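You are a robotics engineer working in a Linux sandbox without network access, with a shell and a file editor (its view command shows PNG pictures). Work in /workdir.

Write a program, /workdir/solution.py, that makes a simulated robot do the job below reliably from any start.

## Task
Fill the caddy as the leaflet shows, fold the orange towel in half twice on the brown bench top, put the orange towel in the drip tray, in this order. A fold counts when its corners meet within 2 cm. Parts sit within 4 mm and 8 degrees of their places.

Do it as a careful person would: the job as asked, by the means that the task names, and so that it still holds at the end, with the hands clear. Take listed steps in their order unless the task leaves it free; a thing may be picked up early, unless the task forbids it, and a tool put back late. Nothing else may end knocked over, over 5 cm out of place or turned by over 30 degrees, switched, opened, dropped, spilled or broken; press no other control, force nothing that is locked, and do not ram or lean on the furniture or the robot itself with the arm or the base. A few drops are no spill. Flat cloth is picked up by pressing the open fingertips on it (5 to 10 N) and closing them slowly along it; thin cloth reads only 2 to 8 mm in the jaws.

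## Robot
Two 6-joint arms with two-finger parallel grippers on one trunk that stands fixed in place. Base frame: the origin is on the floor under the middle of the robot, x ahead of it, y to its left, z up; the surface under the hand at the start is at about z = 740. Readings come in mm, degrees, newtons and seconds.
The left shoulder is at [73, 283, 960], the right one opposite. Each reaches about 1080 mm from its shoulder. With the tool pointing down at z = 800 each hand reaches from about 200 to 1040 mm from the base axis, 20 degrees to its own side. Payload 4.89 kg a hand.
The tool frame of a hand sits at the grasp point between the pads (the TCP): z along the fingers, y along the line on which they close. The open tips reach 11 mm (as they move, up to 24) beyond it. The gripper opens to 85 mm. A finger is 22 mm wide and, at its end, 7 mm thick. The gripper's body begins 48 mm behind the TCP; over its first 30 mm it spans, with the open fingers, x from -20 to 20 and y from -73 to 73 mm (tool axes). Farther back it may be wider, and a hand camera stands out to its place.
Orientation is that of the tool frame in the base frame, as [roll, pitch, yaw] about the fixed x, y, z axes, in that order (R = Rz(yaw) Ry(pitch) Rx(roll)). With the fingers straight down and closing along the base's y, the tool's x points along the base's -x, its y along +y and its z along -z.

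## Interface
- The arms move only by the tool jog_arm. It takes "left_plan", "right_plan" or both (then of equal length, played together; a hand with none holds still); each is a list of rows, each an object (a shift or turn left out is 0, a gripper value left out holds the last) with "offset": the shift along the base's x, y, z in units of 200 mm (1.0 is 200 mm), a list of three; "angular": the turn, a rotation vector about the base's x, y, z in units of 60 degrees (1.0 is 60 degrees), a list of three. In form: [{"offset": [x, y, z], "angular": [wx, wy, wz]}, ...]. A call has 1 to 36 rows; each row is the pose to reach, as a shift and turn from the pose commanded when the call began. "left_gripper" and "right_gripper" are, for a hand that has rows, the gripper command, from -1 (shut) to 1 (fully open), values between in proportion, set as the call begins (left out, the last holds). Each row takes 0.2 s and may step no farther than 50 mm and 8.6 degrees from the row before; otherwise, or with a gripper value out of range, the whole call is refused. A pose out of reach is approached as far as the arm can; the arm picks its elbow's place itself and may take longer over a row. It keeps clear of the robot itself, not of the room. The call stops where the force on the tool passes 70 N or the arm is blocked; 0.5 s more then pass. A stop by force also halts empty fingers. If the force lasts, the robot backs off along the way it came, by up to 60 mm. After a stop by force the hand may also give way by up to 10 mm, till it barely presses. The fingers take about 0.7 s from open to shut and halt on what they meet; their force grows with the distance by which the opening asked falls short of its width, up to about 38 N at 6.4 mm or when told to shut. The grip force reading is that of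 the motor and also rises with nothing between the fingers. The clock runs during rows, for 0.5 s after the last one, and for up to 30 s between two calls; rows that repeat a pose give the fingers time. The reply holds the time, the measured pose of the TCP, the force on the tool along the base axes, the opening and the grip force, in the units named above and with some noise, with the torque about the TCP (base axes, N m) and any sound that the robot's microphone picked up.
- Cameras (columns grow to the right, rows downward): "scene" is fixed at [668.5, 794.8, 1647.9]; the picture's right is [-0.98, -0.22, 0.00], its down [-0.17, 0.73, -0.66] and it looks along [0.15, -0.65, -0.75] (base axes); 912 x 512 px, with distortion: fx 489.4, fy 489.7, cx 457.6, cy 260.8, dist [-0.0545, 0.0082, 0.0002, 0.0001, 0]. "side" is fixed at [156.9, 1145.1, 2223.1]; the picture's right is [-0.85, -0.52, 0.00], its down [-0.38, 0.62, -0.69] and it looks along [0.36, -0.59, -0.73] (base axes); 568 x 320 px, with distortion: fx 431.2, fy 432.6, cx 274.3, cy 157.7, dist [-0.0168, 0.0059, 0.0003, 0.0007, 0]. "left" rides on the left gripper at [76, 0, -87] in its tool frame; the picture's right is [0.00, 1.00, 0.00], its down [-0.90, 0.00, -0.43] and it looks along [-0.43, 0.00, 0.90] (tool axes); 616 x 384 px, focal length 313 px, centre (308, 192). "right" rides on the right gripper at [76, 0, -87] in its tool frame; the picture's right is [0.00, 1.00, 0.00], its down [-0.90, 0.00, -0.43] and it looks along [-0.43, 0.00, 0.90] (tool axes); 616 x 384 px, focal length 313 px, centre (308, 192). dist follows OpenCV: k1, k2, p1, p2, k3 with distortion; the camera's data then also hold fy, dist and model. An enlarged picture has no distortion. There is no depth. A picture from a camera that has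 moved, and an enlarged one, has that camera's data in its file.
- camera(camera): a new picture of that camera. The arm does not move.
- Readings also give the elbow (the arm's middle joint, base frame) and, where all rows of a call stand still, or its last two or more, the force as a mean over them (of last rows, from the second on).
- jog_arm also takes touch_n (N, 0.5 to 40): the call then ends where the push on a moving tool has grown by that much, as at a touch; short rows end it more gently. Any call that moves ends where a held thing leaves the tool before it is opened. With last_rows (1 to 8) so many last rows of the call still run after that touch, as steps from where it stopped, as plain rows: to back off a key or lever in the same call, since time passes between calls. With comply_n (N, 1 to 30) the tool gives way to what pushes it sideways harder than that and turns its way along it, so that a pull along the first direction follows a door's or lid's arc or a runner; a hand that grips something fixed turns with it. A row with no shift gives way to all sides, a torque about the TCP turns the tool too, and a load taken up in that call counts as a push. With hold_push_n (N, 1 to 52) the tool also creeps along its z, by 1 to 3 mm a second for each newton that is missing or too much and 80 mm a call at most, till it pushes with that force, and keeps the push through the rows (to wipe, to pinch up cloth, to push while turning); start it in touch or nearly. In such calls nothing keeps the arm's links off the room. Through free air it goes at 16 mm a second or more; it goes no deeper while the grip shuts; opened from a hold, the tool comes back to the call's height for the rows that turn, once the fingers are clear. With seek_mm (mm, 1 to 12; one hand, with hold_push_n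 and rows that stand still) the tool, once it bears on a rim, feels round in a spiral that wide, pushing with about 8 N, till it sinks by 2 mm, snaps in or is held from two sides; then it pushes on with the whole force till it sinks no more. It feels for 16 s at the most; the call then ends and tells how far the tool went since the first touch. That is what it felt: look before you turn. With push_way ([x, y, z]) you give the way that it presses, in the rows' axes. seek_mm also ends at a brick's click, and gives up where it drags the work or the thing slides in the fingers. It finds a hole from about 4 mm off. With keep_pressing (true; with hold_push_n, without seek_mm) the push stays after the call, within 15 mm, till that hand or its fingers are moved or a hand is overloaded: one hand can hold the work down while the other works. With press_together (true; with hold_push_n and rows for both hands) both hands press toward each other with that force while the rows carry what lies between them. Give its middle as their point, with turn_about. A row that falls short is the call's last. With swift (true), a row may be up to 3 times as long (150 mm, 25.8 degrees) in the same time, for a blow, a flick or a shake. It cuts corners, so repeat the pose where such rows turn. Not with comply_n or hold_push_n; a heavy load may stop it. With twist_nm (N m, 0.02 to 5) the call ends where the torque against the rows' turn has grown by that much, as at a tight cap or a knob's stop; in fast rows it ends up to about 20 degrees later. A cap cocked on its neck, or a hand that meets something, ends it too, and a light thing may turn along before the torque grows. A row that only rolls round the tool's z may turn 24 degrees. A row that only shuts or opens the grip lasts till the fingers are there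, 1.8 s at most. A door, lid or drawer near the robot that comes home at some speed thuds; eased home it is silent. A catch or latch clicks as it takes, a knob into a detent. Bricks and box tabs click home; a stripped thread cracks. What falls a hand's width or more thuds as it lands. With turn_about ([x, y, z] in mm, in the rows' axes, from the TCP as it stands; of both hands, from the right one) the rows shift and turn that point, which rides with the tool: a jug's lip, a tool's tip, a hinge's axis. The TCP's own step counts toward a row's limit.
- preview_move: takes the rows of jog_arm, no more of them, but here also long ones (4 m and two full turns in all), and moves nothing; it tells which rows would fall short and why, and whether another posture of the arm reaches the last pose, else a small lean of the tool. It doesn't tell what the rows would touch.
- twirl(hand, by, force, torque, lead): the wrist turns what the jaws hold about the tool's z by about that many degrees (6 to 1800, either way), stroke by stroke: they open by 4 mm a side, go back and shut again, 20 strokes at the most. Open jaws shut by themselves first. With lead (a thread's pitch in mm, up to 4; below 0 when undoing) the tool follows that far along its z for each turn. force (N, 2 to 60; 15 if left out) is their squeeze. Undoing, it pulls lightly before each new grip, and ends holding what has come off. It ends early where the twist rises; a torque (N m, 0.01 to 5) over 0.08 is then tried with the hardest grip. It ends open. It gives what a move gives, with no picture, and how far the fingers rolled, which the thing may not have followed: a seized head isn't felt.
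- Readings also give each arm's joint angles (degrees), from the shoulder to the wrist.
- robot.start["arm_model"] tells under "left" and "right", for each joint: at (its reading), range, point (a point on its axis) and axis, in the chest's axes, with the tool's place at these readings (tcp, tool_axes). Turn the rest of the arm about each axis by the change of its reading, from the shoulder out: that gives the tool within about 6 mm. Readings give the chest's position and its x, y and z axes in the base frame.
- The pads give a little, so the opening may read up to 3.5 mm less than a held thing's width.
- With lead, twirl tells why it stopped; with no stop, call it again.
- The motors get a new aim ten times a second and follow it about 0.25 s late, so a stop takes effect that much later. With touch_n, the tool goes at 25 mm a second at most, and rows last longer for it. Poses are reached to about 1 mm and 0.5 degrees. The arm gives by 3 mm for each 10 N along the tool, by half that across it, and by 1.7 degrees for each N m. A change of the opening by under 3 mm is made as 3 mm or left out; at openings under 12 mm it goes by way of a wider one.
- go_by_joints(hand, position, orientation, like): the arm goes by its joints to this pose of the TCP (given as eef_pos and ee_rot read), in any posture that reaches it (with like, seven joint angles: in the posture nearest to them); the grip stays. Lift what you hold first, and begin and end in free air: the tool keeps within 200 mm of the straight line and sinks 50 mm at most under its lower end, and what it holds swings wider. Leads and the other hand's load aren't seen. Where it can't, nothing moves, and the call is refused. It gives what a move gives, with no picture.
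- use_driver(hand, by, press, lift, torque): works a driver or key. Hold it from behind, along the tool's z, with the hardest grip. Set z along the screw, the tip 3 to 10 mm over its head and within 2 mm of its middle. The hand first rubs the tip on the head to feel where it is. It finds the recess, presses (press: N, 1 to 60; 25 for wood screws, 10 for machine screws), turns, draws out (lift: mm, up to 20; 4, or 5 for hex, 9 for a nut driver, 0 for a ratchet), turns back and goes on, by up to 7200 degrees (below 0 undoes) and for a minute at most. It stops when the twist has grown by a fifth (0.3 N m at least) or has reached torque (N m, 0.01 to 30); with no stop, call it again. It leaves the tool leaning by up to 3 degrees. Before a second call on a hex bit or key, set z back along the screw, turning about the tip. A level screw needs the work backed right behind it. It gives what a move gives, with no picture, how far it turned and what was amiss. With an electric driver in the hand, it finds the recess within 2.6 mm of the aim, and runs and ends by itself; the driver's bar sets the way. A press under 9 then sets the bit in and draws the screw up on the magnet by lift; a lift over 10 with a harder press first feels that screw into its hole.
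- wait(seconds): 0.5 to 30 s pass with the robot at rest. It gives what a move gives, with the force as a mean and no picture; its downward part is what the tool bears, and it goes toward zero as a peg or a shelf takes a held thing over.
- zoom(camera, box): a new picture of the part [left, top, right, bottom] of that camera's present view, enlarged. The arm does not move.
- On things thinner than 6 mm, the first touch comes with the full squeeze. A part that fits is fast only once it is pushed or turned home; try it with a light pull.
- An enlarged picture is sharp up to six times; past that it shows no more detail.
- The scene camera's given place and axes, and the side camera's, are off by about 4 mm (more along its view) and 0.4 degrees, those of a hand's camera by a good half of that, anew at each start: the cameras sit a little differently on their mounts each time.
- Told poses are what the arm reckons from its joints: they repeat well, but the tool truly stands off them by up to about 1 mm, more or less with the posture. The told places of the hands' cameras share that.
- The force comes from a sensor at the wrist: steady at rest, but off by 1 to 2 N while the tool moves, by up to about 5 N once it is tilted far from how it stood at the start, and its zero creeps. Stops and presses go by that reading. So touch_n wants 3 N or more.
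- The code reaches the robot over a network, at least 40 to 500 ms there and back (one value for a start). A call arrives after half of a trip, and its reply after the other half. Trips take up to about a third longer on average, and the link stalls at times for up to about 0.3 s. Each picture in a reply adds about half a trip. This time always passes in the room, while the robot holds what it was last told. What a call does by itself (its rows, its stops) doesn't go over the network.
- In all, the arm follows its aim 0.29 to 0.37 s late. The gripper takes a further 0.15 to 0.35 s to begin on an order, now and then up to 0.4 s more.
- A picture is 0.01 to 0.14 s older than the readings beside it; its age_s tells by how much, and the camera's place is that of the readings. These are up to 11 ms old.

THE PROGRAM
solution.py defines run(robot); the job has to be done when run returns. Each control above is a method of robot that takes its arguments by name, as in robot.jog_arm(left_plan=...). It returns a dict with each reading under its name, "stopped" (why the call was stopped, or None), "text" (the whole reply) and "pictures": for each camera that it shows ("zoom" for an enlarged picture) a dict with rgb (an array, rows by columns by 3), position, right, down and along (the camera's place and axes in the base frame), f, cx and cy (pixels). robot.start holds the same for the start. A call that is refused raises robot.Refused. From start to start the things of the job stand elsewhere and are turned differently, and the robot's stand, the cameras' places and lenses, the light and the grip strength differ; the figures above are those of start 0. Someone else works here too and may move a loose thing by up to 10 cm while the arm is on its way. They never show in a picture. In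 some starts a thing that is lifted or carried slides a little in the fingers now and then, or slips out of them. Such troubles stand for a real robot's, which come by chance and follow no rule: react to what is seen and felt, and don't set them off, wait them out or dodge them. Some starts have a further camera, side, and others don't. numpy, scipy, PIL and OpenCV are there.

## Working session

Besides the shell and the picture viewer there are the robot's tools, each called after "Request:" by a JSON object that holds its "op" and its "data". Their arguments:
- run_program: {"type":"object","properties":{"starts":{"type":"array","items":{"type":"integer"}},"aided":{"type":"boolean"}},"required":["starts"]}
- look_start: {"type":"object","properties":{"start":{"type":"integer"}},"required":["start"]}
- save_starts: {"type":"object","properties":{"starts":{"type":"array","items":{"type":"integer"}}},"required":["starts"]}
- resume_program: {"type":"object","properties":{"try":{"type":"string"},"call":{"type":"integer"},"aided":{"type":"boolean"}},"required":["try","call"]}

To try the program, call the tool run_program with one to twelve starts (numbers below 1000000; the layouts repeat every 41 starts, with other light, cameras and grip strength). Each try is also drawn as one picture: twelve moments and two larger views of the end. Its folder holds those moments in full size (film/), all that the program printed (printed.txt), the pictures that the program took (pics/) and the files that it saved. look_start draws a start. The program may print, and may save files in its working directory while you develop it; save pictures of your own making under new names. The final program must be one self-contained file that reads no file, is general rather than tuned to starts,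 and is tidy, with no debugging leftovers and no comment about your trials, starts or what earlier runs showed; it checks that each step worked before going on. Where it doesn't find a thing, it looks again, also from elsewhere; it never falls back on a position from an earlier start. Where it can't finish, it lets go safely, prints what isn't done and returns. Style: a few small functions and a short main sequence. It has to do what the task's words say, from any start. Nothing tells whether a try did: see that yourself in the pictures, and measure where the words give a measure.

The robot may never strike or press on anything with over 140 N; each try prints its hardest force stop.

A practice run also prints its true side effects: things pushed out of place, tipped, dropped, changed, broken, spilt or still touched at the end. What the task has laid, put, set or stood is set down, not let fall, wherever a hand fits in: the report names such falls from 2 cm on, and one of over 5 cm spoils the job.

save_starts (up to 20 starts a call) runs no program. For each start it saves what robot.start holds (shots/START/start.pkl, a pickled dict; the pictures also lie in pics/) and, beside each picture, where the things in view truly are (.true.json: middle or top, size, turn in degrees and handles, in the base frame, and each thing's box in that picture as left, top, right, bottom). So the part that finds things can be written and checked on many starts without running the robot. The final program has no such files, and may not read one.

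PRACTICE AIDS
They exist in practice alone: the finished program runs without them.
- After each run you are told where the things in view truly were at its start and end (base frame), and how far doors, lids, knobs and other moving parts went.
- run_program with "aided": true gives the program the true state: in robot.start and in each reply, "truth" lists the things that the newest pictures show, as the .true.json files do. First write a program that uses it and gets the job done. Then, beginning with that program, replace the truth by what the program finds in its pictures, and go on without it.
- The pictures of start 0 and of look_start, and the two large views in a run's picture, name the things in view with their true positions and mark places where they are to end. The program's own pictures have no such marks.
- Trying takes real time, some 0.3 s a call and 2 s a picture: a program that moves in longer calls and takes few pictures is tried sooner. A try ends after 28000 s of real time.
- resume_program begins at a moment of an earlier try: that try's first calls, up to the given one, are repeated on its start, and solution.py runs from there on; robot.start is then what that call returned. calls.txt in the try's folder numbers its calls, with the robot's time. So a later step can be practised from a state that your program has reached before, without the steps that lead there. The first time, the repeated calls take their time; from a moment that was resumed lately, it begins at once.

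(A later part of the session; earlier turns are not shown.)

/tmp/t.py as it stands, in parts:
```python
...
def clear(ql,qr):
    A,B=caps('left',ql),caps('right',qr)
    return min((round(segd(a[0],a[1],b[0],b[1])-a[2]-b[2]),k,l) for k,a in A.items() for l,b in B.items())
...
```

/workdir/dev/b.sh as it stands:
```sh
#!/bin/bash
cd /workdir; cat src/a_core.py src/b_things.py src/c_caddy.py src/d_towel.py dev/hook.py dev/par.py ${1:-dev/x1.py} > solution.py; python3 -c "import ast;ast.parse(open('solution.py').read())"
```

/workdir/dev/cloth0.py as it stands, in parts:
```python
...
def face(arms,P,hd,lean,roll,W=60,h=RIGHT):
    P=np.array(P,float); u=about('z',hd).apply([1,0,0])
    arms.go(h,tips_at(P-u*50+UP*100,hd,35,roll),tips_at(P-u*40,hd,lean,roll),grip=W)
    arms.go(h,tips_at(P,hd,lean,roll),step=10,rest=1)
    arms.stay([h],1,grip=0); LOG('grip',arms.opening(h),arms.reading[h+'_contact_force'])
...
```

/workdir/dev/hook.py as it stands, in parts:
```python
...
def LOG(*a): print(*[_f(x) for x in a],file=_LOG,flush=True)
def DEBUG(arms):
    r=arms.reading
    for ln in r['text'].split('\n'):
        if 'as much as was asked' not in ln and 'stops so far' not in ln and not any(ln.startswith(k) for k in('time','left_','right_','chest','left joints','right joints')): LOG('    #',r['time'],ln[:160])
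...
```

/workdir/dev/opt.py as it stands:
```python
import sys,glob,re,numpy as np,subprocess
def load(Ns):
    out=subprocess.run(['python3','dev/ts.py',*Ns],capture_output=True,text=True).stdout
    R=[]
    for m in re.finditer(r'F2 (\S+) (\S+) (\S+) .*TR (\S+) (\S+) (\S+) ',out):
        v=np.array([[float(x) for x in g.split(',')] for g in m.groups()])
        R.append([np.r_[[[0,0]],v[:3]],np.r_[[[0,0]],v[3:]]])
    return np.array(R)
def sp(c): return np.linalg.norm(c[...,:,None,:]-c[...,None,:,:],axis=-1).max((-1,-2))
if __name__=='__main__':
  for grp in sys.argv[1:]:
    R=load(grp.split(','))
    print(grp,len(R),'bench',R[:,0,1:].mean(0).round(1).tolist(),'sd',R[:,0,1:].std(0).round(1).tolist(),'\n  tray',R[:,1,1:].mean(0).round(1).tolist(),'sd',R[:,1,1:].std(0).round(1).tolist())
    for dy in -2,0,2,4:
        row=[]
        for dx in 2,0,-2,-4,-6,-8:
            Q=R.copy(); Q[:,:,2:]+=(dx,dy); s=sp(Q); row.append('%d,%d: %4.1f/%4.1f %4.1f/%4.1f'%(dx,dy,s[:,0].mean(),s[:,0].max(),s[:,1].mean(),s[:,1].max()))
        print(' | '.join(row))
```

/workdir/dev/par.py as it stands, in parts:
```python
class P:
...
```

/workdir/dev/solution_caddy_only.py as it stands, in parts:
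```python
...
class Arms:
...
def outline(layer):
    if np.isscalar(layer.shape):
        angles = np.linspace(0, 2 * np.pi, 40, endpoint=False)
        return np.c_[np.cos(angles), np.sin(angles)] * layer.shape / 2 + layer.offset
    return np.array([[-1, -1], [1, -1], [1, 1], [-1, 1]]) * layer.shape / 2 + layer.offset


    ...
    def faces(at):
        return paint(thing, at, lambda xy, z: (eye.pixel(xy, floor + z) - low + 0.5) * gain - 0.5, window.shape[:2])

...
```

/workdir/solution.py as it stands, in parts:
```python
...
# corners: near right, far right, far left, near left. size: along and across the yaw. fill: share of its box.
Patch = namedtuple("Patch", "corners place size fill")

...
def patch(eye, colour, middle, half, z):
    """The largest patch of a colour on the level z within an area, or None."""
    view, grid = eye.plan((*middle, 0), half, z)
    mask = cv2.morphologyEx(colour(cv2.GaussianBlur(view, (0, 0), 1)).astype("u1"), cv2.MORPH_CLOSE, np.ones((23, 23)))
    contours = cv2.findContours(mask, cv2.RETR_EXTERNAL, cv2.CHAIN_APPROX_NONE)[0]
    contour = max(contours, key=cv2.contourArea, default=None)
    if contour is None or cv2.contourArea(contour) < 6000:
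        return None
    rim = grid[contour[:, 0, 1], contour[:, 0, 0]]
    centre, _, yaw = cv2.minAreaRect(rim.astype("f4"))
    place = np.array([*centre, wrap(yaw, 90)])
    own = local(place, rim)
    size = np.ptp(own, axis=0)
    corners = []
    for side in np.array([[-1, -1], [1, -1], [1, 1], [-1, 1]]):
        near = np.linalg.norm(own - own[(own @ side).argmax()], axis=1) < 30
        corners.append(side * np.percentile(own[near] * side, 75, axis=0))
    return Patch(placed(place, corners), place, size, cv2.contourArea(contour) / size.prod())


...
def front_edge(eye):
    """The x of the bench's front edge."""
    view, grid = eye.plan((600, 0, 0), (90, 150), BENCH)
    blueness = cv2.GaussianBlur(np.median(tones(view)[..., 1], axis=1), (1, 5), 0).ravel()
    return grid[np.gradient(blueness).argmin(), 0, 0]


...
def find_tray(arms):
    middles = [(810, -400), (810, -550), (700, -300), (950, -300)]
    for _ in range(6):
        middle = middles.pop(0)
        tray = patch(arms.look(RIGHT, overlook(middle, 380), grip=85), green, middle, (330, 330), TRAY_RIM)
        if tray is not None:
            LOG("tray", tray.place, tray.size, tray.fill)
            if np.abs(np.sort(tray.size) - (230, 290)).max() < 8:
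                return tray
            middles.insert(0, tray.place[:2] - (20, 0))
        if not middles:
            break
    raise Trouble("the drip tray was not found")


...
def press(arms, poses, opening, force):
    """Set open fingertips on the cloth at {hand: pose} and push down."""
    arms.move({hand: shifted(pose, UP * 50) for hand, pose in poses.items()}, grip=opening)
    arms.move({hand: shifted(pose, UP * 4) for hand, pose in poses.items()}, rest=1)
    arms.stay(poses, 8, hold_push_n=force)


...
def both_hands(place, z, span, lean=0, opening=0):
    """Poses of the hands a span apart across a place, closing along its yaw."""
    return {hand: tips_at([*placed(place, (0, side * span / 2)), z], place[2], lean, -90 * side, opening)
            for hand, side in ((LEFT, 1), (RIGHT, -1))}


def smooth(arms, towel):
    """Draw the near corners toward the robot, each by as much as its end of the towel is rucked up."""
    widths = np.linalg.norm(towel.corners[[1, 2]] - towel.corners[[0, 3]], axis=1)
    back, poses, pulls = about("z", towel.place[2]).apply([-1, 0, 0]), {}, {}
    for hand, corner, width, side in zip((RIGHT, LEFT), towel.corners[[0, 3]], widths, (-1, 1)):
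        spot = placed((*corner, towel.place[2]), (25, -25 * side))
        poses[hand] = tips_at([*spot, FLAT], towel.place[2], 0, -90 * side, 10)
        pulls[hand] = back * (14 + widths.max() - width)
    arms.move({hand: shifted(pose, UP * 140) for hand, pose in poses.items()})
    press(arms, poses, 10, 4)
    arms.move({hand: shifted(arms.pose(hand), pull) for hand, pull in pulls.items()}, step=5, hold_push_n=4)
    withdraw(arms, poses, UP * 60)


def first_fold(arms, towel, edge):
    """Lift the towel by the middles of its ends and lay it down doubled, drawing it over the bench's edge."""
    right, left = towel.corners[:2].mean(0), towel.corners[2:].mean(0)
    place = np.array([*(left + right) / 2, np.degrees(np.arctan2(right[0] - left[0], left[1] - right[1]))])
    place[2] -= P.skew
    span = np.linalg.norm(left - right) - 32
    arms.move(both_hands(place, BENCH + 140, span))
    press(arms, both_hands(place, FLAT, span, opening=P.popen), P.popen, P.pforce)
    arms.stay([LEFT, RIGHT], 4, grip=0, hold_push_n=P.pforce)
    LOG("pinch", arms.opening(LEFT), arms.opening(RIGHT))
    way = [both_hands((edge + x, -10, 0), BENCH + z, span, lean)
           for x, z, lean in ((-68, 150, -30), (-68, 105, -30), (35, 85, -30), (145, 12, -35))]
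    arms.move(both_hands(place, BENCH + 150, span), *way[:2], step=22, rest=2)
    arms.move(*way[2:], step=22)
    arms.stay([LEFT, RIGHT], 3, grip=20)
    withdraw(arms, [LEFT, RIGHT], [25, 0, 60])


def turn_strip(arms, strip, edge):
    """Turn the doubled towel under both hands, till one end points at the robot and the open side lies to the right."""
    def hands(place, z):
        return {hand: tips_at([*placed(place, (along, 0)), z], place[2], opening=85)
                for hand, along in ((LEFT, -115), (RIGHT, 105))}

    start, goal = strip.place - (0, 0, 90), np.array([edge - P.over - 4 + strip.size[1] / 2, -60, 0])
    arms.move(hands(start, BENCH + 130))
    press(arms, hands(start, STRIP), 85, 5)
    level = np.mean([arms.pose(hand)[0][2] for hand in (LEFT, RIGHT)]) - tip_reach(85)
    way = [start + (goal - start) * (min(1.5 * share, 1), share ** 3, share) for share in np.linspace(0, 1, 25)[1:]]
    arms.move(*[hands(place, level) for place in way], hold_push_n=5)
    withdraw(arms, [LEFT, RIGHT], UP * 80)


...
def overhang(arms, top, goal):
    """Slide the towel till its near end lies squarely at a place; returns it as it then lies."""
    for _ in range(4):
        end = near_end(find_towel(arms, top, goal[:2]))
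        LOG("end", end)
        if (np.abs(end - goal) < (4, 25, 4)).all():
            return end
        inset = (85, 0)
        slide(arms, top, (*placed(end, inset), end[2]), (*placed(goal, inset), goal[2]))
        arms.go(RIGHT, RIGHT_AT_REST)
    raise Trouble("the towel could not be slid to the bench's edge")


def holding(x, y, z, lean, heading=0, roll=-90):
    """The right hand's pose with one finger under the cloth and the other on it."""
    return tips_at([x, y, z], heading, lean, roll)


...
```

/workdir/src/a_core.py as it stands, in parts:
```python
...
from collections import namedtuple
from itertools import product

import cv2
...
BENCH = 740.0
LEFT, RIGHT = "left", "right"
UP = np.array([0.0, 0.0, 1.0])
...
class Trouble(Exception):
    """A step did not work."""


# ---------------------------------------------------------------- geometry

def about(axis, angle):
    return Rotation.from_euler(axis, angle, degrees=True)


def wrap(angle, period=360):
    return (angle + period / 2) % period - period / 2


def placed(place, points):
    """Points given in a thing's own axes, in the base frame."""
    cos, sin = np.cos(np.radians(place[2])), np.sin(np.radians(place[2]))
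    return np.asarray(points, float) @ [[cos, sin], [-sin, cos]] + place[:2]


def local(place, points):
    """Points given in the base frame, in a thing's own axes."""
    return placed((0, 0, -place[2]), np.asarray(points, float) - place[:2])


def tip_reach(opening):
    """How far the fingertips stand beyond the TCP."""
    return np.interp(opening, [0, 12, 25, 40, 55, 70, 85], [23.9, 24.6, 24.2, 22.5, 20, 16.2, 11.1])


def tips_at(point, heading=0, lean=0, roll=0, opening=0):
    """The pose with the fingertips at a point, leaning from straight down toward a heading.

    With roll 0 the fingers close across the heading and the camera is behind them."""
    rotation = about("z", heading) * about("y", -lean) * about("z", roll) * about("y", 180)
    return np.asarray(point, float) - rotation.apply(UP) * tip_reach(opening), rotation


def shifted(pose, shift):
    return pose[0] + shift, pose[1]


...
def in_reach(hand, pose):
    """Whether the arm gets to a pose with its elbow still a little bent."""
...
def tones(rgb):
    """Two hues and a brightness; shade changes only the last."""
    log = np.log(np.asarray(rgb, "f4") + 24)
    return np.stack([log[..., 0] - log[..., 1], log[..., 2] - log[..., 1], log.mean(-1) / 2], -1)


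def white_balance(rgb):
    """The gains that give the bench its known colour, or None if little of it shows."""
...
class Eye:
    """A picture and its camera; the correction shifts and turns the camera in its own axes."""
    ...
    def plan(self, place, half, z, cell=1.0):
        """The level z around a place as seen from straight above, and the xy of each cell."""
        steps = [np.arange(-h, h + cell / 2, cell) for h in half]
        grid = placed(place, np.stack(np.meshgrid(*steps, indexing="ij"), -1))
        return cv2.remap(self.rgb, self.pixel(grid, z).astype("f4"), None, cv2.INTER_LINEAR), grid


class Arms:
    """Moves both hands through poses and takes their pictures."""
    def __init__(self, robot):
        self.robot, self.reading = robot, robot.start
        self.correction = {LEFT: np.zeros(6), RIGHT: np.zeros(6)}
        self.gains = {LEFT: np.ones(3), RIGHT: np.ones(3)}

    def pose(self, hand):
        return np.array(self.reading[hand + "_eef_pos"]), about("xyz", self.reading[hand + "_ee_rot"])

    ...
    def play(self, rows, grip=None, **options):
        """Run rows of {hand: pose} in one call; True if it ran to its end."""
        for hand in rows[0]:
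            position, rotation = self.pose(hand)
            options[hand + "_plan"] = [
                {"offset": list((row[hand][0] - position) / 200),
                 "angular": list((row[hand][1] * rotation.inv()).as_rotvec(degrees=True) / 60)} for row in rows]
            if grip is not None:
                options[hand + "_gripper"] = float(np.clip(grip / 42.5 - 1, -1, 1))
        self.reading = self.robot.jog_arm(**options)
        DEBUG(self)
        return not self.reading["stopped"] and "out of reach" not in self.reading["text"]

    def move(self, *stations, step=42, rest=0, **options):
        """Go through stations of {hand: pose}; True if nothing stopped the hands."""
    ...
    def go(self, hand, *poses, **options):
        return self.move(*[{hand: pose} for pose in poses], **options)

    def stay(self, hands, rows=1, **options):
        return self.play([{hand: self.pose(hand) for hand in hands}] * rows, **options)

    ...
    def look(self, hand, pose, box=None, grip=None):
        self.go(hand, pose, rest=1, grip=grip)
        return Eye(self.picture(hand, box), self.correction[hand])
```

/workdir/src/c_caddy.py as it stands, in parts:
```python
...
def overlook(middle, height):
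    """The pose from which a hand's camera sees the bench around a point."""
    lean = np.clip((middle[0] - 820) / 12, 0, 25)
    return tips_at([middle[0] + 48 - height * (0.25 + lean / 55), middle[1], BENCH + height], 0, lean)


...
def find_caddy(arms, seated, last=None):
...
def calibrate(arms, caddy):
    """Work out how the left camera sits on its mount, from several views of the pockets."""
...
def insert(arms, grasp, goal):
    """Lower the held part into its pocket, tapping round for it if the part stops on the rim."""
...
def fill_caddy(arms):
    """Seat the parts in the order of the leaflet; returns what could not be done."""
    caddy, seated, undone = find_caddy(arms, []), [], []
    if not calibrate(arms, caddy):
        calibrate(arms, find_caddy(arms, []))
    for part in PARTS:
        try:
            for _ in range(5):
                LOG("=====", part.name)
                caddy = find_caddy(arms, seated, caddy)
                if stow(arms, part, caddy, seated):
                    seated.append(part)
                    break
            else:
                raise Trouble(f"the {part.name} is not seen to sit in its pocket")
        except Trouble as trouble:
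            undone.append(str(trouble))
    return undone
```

```bash
cd /workdir; cp -r src dev/src_v1; cat > src/d_towel.py <<'E'


# ---------------------------------------------------------------- seeing the towel and the tray

# sides: the short and the long one. top: the level of the upper face.
Shape = namedtuple("Shape", "sides top")
FLAT, STRIP, STACK = Shape((300, 422), BENCH + 5), Shape((154, 426), BENCH + 11), Shape((163, 203), BENCH + 23)
TRAY = Shape((230, 290), BENCH + 25)
TRAY_FLOOR = BENCH + 4

# corners: near right, far right, far left, near left. size: along and across the yaw. fill: share of its box.
Patch = namedtuple("Patch", "corners place size fill")


def orange(hues):
    return (hues[..., 0] > 0.38) & (hues[..., 1] < -0.25)


def green(hues):
    return hues[..., 0] < -0.15


def patch(eye, colour, middle, z, half=(330, 380), bridge=23):
    """The largest patch of a colour on the level z within an area, or None."""
    view, grid = eye.plan((*middle, 0), half, z)
    mask = colour(tones(cv2.GaussianBlur(view, (0, 0), 1))).astype("u1")
    mask = cv2.morphologyEx(mask, cv2.MORPH_CLOSE, np.ones((bridge, bridge)))
    contours = cv2.findContours(mask, cv2.RETR_EXTERNAL, cv2.CHAIN_APPROX_NONE)[0]
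    contour = max(contours, key=cv2.contourArea, default=None)
    if contour is None or cv2.contourArea(contour) < 6000:
        return None
    rim = grid[contour[:, 0, 1], contour[:, 0, 0]]
    centre, _, yaw = cv2.minAreaRect(rim.astype("f4"))
    place = np.array([*centre, wrap(yaw, 90)])
    own = local(place, rim)
    size = np.ptp(own, axis=0)
    corners = []
    for side in np.array([[-1, -1], [1, -1], [1, 1], [-1, 1]]):
        near = np.linalg.norm(own - own[(own @ side).argmax()], axis=1) < 30
        corners.append(side * np.percentile(own[near] * side, 75, axis=0))
    return Patch(placed(place, corners), place, size, cv2.contourArea(contour) / size.prod())


def matches(seen, shape, tolerance=18):
    return seen is not None and seen.fill > 0.8 and np.abs(np.sort(seen.size) - shape.sides).max() < tolerance


def lookout(arms, middle):
    """A picture of the bench around a point, from the left hand standing beside it."""
    return arms.look(LEFT, tips_at([middle[0], middle[1] + 200, BENCH + 340], -90, 10), [68, 0, 548, 384], grip=85)


def front_edge(arms):
    """The x of the bench's front edge."""
    view, grid = lookout(arms, (780, 0)).plan((600, 0, 0), (90, 150), BENCH)
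    blueness = cv2.GaussianBlur(np.median(tones(view)[..., 1], axis=1), (1, 5), 0).ravel()
    return grid[np.gradient(blueness).argmin(), 0, 0]


def find_towel(arms):
    """The shape and the patch of the towel on the bench; corners that do not meet spoil its outline."""
    for middle in (780, 0), (780, -130), (700, 100), (880, 0):
        eye = lookout(arms, middle)
        for shape in FLAT, STRIP, STACK:
            towel = patch(eye, orange, middle, shape.top)
            if matches(towel, shape, 40 if shape is FLAT else 18):
                return shape, towel
    raise Trouble("the towel is not seen to lie on the bench flat or neatly folded")


def find_end(arms, shape, expected, depth=330):
    """The place of the middle of the towel's end that points at the robot."""
    for shift in (0, 0), (60, -80):
        towel = patch(lookout(arms, np.add(expected[:2], shift)), orange, expected[:2], shape.top, (depth, 250))
        if towel is not None:
            along = local(towel.place, towel.corners[[0, 3]])[:, 0].mean()
            return np.array([*placed(towel.place, (along, 0)), towel.place[2]])
    raise Slip("the towel's end is not where it should be")


def find_tray(arms):
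    """The tray's place and the patch of the towel in or beside it, if any."""
    middles = [(810, -400), (810, -550), (700, -300), (950, -300)]
    for _ in range(6):
        middle = middles.pop(0)
        eye = arms.look(RIGHT, overlook(middle, 380), grip=85)
        tray = patch(eye, green, middle, TRAY.top)
        if matches(tray, TRAY, 10):
            return tray.place, patch(eye, orange, tray.place[:2], STACK.top, (200, 180))
        if tray is not None:
            middles.insert(0, tray.place[:2] - (20, 0))
        if not middles:
            break
    raise Trouble("the drip tray was not found")


def follow_tray(arms, place):
    """The tray's place anew if the left hand sees that it has been moved."""
    tray = patch(lookout(arms, (place[0], -30)), green, place[:2], (BENCH + TRAY.top) / 2, bridge=61)
    return tray.place if matches(tray, TRAY, 50) and np.hypot(*(tray.place - place)[:2]) > 15 else place


# ---------------------------------------------------------------- handling cloth

RIGHT_AT_REST = tips_at((560, -420, 980), -20, 10)
WORK_LINE = -60


def press(arms, poses, opening, force):
    """Set open fingertips on the cloth at {hand: pose} and push down."""
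    arms.move({hand: shifted(pose, UP * 50) for hand, pose in poses.items()}, grip=opening)
    arms.move({hand: shifted(pose, UP * 4) for hand, pose in poses.items()}, rest=1)
    arms.stay(poses, 8, hold_push_n=force)


def withdraw(arms, hands, shift):
    arms.move({hand: shifted(arms.pose(hand), shift) for hand in hands}, step=15)


def slide(arms, shape, spots, way):
    """Push the towel along a way of places under open fingertips, set on it at {hand: distance along its yaw}."""
    def hands(place, z):
        return {hand: tips_at([*placed(place, (along, 0)), z], place[2], opening=85) for hand, along in spots.items()}

    arms.move(hands(way[0], BENCH + 130))
    press(arms, hands(way[0], shape.top), 85, 5)
    level = np.mean([arms.pose(hand)[0][2] for hand in spots]) - tip_reach(85)
    arms.move(*[hands(place, level) for place in way[1:]], hold_push_n=5)
    withdraw(arms, spots, UP * 70)
    arms.go(RIGHT, RIGHT_AT_REST)


def both_hands(place, z, span, lean=0, opening=0):
    """Poses of the hands a span apart across a place, closing along its yaw."""
    return {hand: tips_at([*placed(place, (0, side * span / 2)), z], place[2], lean, -90 * side, opening)
            for hand, side in ((LEFT, 1), (RIGHT, -1))}


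def holding(x, y, height, lean, heading=0):
    """The right hand's pose with one finger under the cloth and the other on it."""
    return {RIGHT: tips_at([x, y, BENCH + height], heading, lean, -90)}


def carry(arms, *stations, **options):
    if not arms.move(*stations, **options):
        raise Slip("the towel slipped or caught on something")


def take_end(arms, shape, edge, aside):
    """Slide the towel's near end out over the bench's edge and grip it by its faces.

    Returns the fingertips' x and y, and how far onto the cloth they reach."""
    goal = np.array([edge - 23, WORK_LINE, 0])
    for tries_left in 3, 2, 1, 0:
        end = find_end(arms, shape, goal)
        if (np.abs(end - goal) < (4, 25, 4)).all():
            break
        if not tries_left:
            raise Trouble("the towel could not be slid to the bench's edge")
        slide(arms, shape, {RIGHT: 85}, np.linspace(end, goal, 2 + int(np.linalg.norm(goal - end) / 8)))
    x, y, thickness = edge - 1.5, end[1] + aside, shape.top - BENCH
    height, opening = thickness / 2 + 1.5, thickness + 47
    approach = holding(x - 60, y, height + 110, 35), holding(x - 55, y, height, 73)
    arms.move(*approach, grip=opening)
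    arms.move(holding(x, y, height, 73), step=10, rest=1)
    arms.stay([RIGHT], grip=0)
    if not 0.33 < arms.opening(RIGHT) / thickness < 0.65:
        arms.stay([RIGHT], 3, grip=opening)
        arms.move(*approach[::-1], step=15)
        raise Slip("the fingers did not get all layers of the towel")
    return x, y, x - end[0]


def let_go(arms):
    """Set down on the bench whatever a hand still holds, and bring the hands clear."""
    over, down = {}, {}
    for hand in arms.shut:
        position, rotation = arms.pose(hand)
        upright = Rotation.align_vectors([-UP], [rotation.apply(UP)])[0] * rotation
        x, y = np.clip(position[0], 720, 880), position[1]
        over[hand] = np.array([x, y, max(position[2], BENCH + 80)]), upright
        down[hand] = np.array([x, y, BENCH + 35]), upright
    if over:
        arms.move(over, step=25)
        arms.move(down, touch_n=4)
        arms.stay(down, 3, grip=70)
        withdraw(arms, down, UP * 120)
    arms.go(RIGHT, RIGHT_AT_REST)


# ---------------------------------------------------------------- folding the towel and putting it away

def smooth(arms, towel):
    """Draw the near corners toward the robot, each by as much as its end of the towel is rucked up."""
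    widths = np.linalg.norm(towel.corners[[1, 2]] - towel.corners[[0, 3]], axis=1)
    back, poses, pulls = about("z", towel.place[2]).apply([-1, 0, 0]), {}, {}
    for hand, corner, width, side in zip((RIGHT, LEFT), towel.corners[[0, 3]], widths, (-1, 1)):
        spot = placed((*corner, towel.place[2]), (25, -25 * side))
        poses[hand] = tips_at([*spot, FLAT.top], towel.place[2], 0, -90 * side, 10)
        pulls[hand] = back * (FLAT.sides[0] - width + 11)
    arms.move({hand: shifted(pose, UP * 140) for hand, pose in poses.items()})
    press(arms, poses, 10, 4)
    arms.move({hand: shifted(arms.pose(hand), pull) for hand, pull in pulls.items()}, step=5, hold_push_n=4)
    withdraw(arms, poses, UP * 60)
    arms.go(RIGHT, RIGHT_AT_REST)


def first_fold(arms, edge):
    """Lift the towel by the middles of its ends and lay it down doubled, drawing it over the bench's edge."""
    corners = find_towel(arms)[1].corners
    if np.linalg.norm(corners[[1, 2]] - corners[[0, 3]], axis=1).min() < FLAT.sides[0] - 12:
        raise Slip("the towel is still rucked up")
    right, left = corners[:2].mean(0), corners[2:].mean(0)
    place = np.array([*(left + right) / 2, np.degrees(np.arctan2(right[0] - left[0], left[1] - right[1])) - P.skew])
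    span, hands = np.linalg.norm(left - right) - 32, (LEFT, RIGHT)
    arms.move(both_hands(place, BENCH + 140, span))
    press(arms, both_hands(place, FLAT.top, span, opening=P.popen), P.popen, 7)
    arms.stay(hands, 4, grip=0, hold_push_n=7)
    if not all(3 < arms.opening(hand) < P.pmax for hand in hands):
        arms.stay(hands, 3, grip=P.popen)
        withdraw(arms, hands, UP * 60)
        raise Slip("the fingers did not get a clean pinch of the towel")
    way = [both_hands((edge + ahead, -10, 0), BENCH + height, span, lean)
           for ahead, height, lean in ((-68, 150, -30), (-68, 105, -30), (35, 85, -30), (145, 12, -35))]
    carry(arms, both_hands(place, BENCH + 150, span), *way[:2], step=22, rest=2)
    carry(arms, *way[2:], step=22)
    arms.stay(hands, 3, grip=20)
    withdraw(arms, hands, [25, 0, 60])


def turn_strip(arms, strip, edge):
    """Turn the doubled towel under both hands, till one end points at the robot and the open side lies to the right."""
    start, goal = strip.place - (0, 0, 90), np.array([edge - 27 + strip.size[1] / 2, WORK_LINE, 0])
    way = [start + (goal - start) * (min(1.5 * share, 1), share ** 3, share) for share in np.linspace(0, 1, 25)]
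    slide(arms, STRIP, {LEFT: -115, RIGHT: 105}, way)


def second_fold(arms, edge):
    """Hang the doubled towel up by one end, trail it out on the bench and bring that end back over the other."""
    x, y, depth = take_end(arms, STRIP, edge, -5)
    free = STRIP.sides[1] - depth
    rise = (0, 60, 50), (-25, 210, 20), (-45, free + 3, 0)
    trail = (-45, free - 67, 0), (15, free - 77, 0), (155, free - 127, 0), (free - 81, 185, 8)
    for way, rest in (rise, 4), (trail, 2):
        carry(arms, *[holding(x + ahead, y, height, lean) for ahead, height, lean in way], step=25, rest=rest)
    lower = find_end(arms, STRIP, (edge - 23, WORK_LINE), 193)
    x, y = lower[:2] + (depth - P.short, P.dy - 5)
    back = (160, 175, 15), (68, 115, 40), (12, 55, 58), (0, 27, 72)
    carry(arms, *[holding(x + ahead, y, height, lean) for ahead, height, lean in back], step=25, rest=1)
    arms.stay([RIGHT], 3, grip=18)
    withdraw(arms, [RIGHT], [-depth - 30, 0, 8])
    arms.move(holding(x - 70, y, 150, 35))


def fold_towel(arms, edge):
    """Fold the towel twice, going by the shape that each step is seen to leave."""
    for _ in range(8):
        shape, towel = find_towel(arms)
        if shape is STACK:
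            return
        with suppress(Slip):
            if shape is FLAT:
                smooth(arms, towel)
                first_fold(arms, edge)
            elif towel.size[0] < towel.size[1]:
                turn_strip(arms, towel, edge)
            else:
                second_fold(arms, edge)
        let_go(arms)
    raise Trouble("the towel did not come to lie folded twice")


def carry_to_tray(arms, tray, edge):
    """Lift the folded towel by its open end and lay it in the tray, its fold first."""
    def over_tray(along, height, lean):
        return holding(*placed(tray, (along, P.aside2)), TRAY_FLOOR - BENCH + height, lean, tray[2])

    x, y, depth = take_end(arms, STACK, edge, P.aside2)
    rise = [holding(x + ahead, y, height, lean) for ahead, height, lean in ((10, 60, 52), (95, 160, 35), (155, 235, 25))]
    carry(arms, *rise, over_tray(125, 235, 30), step=P.cstep)
    tray = follow_tray(arms, tray)
    lay = (125, 235, 30), (125, 185, 30), (65, 160, 32), (5, 110, 42), (-30, 65, 55), (-45, 34, 60)
    carry(arms, *[over_tray(*stop) for stop in lay], step=18, rest=1)
    arms.stay([RIGHT], 3, grip=28)
    withdraw(arms, [RIGHT], arms.pose(RIGHT)[1].apply(UP) * (-depth - 20))
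    withdraw(arms, [RIGHT], UP * 100)


def put_in_tray(arms, edge):
    for _ in range(4):
        tray, towel = find_tray(arms)
        arms.go(RIGHT, RIGHT_AT_REST)
        if towel is not None and (np.abs(local(tray, towel.corners)) < np.flip(TRAY.sides) / 2 + 5).all():
            if matches(towel, STACK):
                return
            raise Trouble("the towel lies in the drip tray, but is no longer neatly folded")
        if find_towel(arms)[0] is not STACK:
            fold_towel(arms, edge)
        with suppress(Slip):
            carry_to_tray(arms, tray, edge)
        let_go(arms)
    raise Trouble("the towel is not seen to lie in the drip tray")
E
cat > src/e_main.py <<'E'


def run(robot):
    arms = Arms(robot)
    step, undone = "filling the caddy", []
    try:
        undone += fill_caddy(arms)
        step = "folding the towel"
        let_go(arms)
        edge = front_edge(arms)
        fold_towel(arms, edge)
        step = "putting the towel in the drip tray"
        put_in_tray(arms, edge)
    except Trouble as trouble:
        undone.append(f"{step} and what follows ({trouble})")
        with suppress(Trouble):
            let_go(arms)
    print("Not done: " + "; ".join(undone) if undone else "The caddy is filled and the folded towel lies in the tray.")
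E
python3 - <<'E'
import re
s=open('src/a_core.py').read()
s=s.replace("from itertools import product\n","from contextlib import suppress\nfrom itertools import product\n")
s=s.replace('''    """A step did not work."""
''','''    """A step did not work."""


class Slip(Trouble):
    """A step did not work, but may be tried again."""
''')
s=s.replace("        self.robot, self.reading = robot, robot.start\n","        self.robot, self.reading, self.shut = robot, robot.start, set()\n")
s=s.replace('''        self.reading = self.robot.jog_arm(**options)
        DEBUG(self)
''','''                (self.shut.discard if grip else self.shut.add)(hand)
        try:
            self.reading = self.robot.jog_arm(**options)
        except self.robot.Refused as refusal:
            raise Trouble(f"a move was refused: {refusal}") from refusal
''')
open('src/a_core.py','w').write(s)
s=open('src/c_caddy.py').read()
s=re.sub(r'(?m)^ *LOG\(.*\n','',s)
s=s.replace('''            undone.append(str(trouble))
    return undone''','''            undone.append(str(trouble))
            let_go(arms)
    arms.go(LEFT, overlook(caddy[:2], 300))
    return undone''')
open('src/c_caddy.py','w').write(s)
E
grep -n "LOG\|DEBUG" src/[a-e]*.py; diff dev/src_v1/c_caddy.py src/c_caddy.py | grep '^>' 
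```

```text
>             let_go(arms)
>     arms.go(LEFT, overlook(caddy[:2], 300))
```

```bash
cd /workdir; cp dev/hook.py dev/hook_v1.py; cat > dev/hook.py <<'E'


def _f(v):
    if isinstance(v,Thing): return v.name
    if isinstance(v,Shape): return {300:'FLAT',154:'STRIP',163:'STACK',230:'TRAY'}[v.sides[0]]
    if isinstance(v,(tuple,list,np.ndarray)): return '['+' '.join(_f(x) for x in v)+']'
    if isinstance(v,(float,np.floating)): return f'{v:.2f}' if abs(v)<1 else f'{v:.0f}' if abs(v)>20 else f'{v:.1f}'
    return str(v)
_LOG=open('log.txt','w')
def LOG(*a): print(*[_f(x) for x in a],file=_LOG,flush=True)
SC={}
def spread(C): return round(max(np.linalg.norm((a-c)[:2]) for a in C for c in C),1)
def tell(tag,r):
    for t in r.get('truth',[]):
        if t['name']=='drip': SC['tray']=np.array([*t['top'][:2],t['yaw']+90])
    for t in r.get('truth',[]):
        if 'towel' in t['name']:
            C=np.array(t['own_corners']); LOG('   TRUE',tag,C.astype(int),'top',t['top_z'],*(['spread',spread(C)] if spread(C)<100 else [])); return C
_play=Arms.play
def play(self,rows,grip=None,**o):
    ok=_play(self,rows,grip,**o); r=self.reading
    for ln in r['text'].split('\n'):
        if 'as much as was asked' not in ln and 'stops so far' not in ln and 'touch' not in ln and not any(ln.startswith(k) for k in('time','left_','right_','chest','left joints','right joints')): LOG('    #',r['time'],ln[:160])
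    if grip==0: LOG('grip',*[self.opening(h) for h in rows[0]])
    if 'touch_n' in o: LOG('  touch',self.pose(list(rows[0])[0])[0])
    return ok
Arms.play=play
def _picture(self,hand,box=None,_p=Arms.picture):
    class R:
        def zoom(s,**k):
            r=rob.zoom(**k)
            if SC.get('on'): tell('',r)
            return r
        def camera(s,**k):
            r=rob.camera(**k)
            if SC.get('on'): tell('',r)
            return r
    rob=self.robot; self.robot=R()
    try: return _p(self,hand,box)
    finally: self.robot=rob
Arms.picture=_picture
def _wrap(name,pre=None,post=None):
    f=globals()[name]
    def g(*a,**k):
        if pre: LOG(*pre(*a,**k))
        try: r=f(*a,**k)
        except Trouble as t:
            if not hasattr(t,'seen'): t.seen=1; LOG('!',name,t)
            raise
        if post: LOG(*post(r,*a,**k))
        return r
    globals()[name]=g
def _on(*a): SC['on']=1; return ['@towel']
_wrap('find_caddy',post=lambda r,*a:['caddy',r])
_wrap('calibrate',post=lambda r,a,c:['calibrate',r,a.correction[LEFT]])
_wrap('stow',lambda a,p,*x:['=====',p.name,a.reading['time']],lambda r,*a:['stowed',r])
_wrap('find_parts',post=lambda r,*a:['parts',*['%s@%.0f,%.0f'%(p.name[-4:],*x[:2]) for p,x,f in r]])
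_wrap('choose_grasp',post=lambda r,*a:['grasp',list(r)])
_wrap('inspect',post=lambda r,a,p,g,pl,fl:['inspect',r,None if r is None else r-pl])
_wrap('pick',post=lambda r,*a:['pick',r])
_wrap('front_edge',_on,lambda r,a:['edge',r])
_wrap('find_towel',post=lambda r,a:['towel',r[0],*r[1]])
_wrap('find_end',post=lambda r,a,s,e,d=330:['end' if d==330 else 'lower',r])
_wrap('find_tray',post=lambda r,a:['tray',r[0],SC.get('tray',r[0])-r[0],*(r[1] or [])])
_wrap('patch',post=lambda r,e,c,m,z,**k:['  follow',*(r or [None])[1:]] if k else ['']) if 0 else None
_wrap('follow_tray',post=lambda r,a,p:['followed',r-p])
_wrap('smooth',lambda *a:['@smooth'])
_wrap('first_fold',post=lambda *a:['@fold1'])
_wrap('turn_strip',post=lambda *a:['@turned'])
_wrap('second_fold',post=lambda *a:['@fold2'])
_wrap('carry_to_tray',post=lambda *a:['@laid'])
_wrap('fold_towel'); _wrap('put_in_tray')
_patch=patch
def patch(*a,**k):
    r=_patch(*a,**k)
    if 'bridge' in k: LOG('  follow',*(r or [0,None])[1:])
    return r
E
cat > dev/par.py <<'E'
class P:
    skew=0.7; popen=38; pmax=7.8; short=7; dy=-4; aside2=-15; cstep=35
def claim():
    import os
    for f in sorted(os.listdir('/workdir/jobs')):
        try:
            t=open('/workdir/jobs/'+f).read(); os.remove('/workdir/jobs/'+f)
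        except OSError: continue
        d={}; exec(t,{},d)
        for k,v in d.items(): setattr(P,k,v)
        LOG('JOB',t.strip()); return
E
cat > dev/x1.py <<'E'
_run=run
def run(robot):
    claim(); _run(robot)
E
cat > dev/x2.py <<'E'
_run=run
def fill_caddy(arms):
    calibrate(arms,find_caddy(arms,[])); arms.go(LEFT,overlook((710,370),300)); return []
def run(robot):
    claim(); _run(robot)
E
cat > dev/b.sh <<'E'
#!/bin/bash
cd /workdir; cat src/a_core.py src/b_things.py src/c_caddy.py src/d_towel.py src/e_main.py dev/hook.py dev/par.py ${1:-dev/x1.py} > solution.py; python3 -c "import ast;ast.parse(open('solution.py').read())"
E
cat > dev/ts.py <<'E'
import sys,glob,re,numpy as np,os
os.chdir('/workdir')
Ns=sys.argv[1:] or [sorted(os.listdir('runs'))[-1][:3]]
def C(l): return np.array([float(x) for x in re.findall(r'-?\d+',l[l.index('[['):l.index(']]')])]).reshape(4,3)
def f(v): return '%d,%d'%tuple(np.round(v[:2]))
def rot(v,a): a=np.radians(a); return np.array([v[0]*np.cos(a)+v[1]*np.sin(a),-v[0]*np.sin(a)+v[1]*np.cos(a)])
def sp(c): return max(np.linalg.norm((a-b)[:2]) for a in c for b in c)
def rel(c,a=0): return ' '.join(f(rot(x-c[0],a)) for x in c[1:])+' (%.0f)'%sp(c)
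for N in Ns:
  for d in sorted(glob.glob(f'runs/{N}_*'),key=lambda d:int(d.split('start')[1])):
    L=open(d+'/log.txt').read().split('\n'); out=[]; job=''; a=0; on=0
    def nxt(i,k='TRUE'):
        for l in L[i:]:
            if k in l: return l
    for i,l in enumerate(L):
        try:
            if l.startswith('JOB'): job=l[4:]
            elif l.startswith('@towel'): on=1
            elif l.startswith('stowed False'): out.append('retry:'+[x for x in L[:i] if x.startswith('=====')][-1].split()[2])
            elif l.startswith('@fold1') and nxt(i): c=C(nxt(i)); out.append('F1 '+f(c[0]-c[1])+' '+f(c[3]-c[2]))
            elif l.startswith('grip') and on: out.append('g'+l[5:].replace(' ','/'))
            elif l.startswith('end'): out.append('e')
            elif l.startswith('@fold2') and nxt(i): out.append('| F2 '+rel(C(nxt(i))))
            elif l.startswith('tray '): a=float(l.split(']')[0].split()[-1])
            elif l.startswith('@laid') and nxt(i): out.append('| TR '+rel(C(nxt(i)),a)+' top'+nxt(i).split('top')[1].split()[0])
            elif l.startswith('followed') and l!='followed [0.00 0.00 0.00]': out.append(l)
            elif l.startswith('    #') or l.startswith('!'): out.append('{'+l.strip()[:90]+'}')
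        except Exception as e: out.append('?')
    p=[l for l in open(d+'/printed.txt').read().split('\n') if l.startswith('Not done') or 'Error' in l]
    print(d[5:],job,*out,*p)
E
sed -i "s/F2 (\\\\S+) (\\\\S+) (\\\\S+) .\*TR/F2 (\\\\S+) (\\\\S+) (\\\\S+) .*TR/" dev/opt.py
dev/b.sh dev/x2.py; rm -f jobs/*; python3 - <<'E'
import glob,cv2,numpy as np,json
exec(open('/workdir/solution.py').read())
for x in 760,820,860,900: print(x,in_reach(LEFT,tips_at([x,170,BENCH+340],-90,10)))
def load(f):
    j=json.load(open(f[:-4]+'.json')); rgb=cv2.imread(f)[...,::-1].copy(); g=white_balance(rgb)
    return {**{k:np.array(v) if isinstance(v,list) else v for k,v in j.items()},'rgb':(rgb*g).astype('f4')}
for d in sorted(glob.glob('runs/067_*')):
    L=open(d+'/log.txt').read().split('\n')
    cor=np.array([l for l in L if l.startswith('calibrate')][0].split('[')[2].split()[:6],float)
    tray=np.array([l for l in L if l.startswith('tray ')][0].split('[')[1].split(']')[0].split(),float)
    e=Eye(load(d+'/pics/018_zoom.png'),cor); p=_patch(e,green,tray[:2],752.5,bridge=61)
    print(d,tray,(p.place-tray).round(1),p.size.round(),round(p.fill,2))
E
rm log.txt
```

```text
760 True
820 True
860 False
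900 False
runs/067_start10 [ 779.  -413.   -13.5] [ 0.9 -8.9 -0.3] [297. 255.] 0.97
runs/067_start11 [ 858.  -421.    13.5] [ 1.2 -3.8  0.3] [297. 259.] 0.98Traceback (most recent call last):
  File "<stdin>", line 11, in <module>
  File "<stdin>", line 5, in load
FileNotFoundError: [Errno 2] No such file or directory: 'runs/067_start3/pics/018_zoom.json'
```

```bash
cd /workdir; sed -i 's/lookout(arms, (place\[0\], -30))/lookout(arms, (780, -30))/; s/(700, 100), (880, 0):/(700, 100), (820, -60):/' src/d_towel.py; dev/b.sh dev/x2.py; rm -f jobs/*
```

```text
(no output)
```

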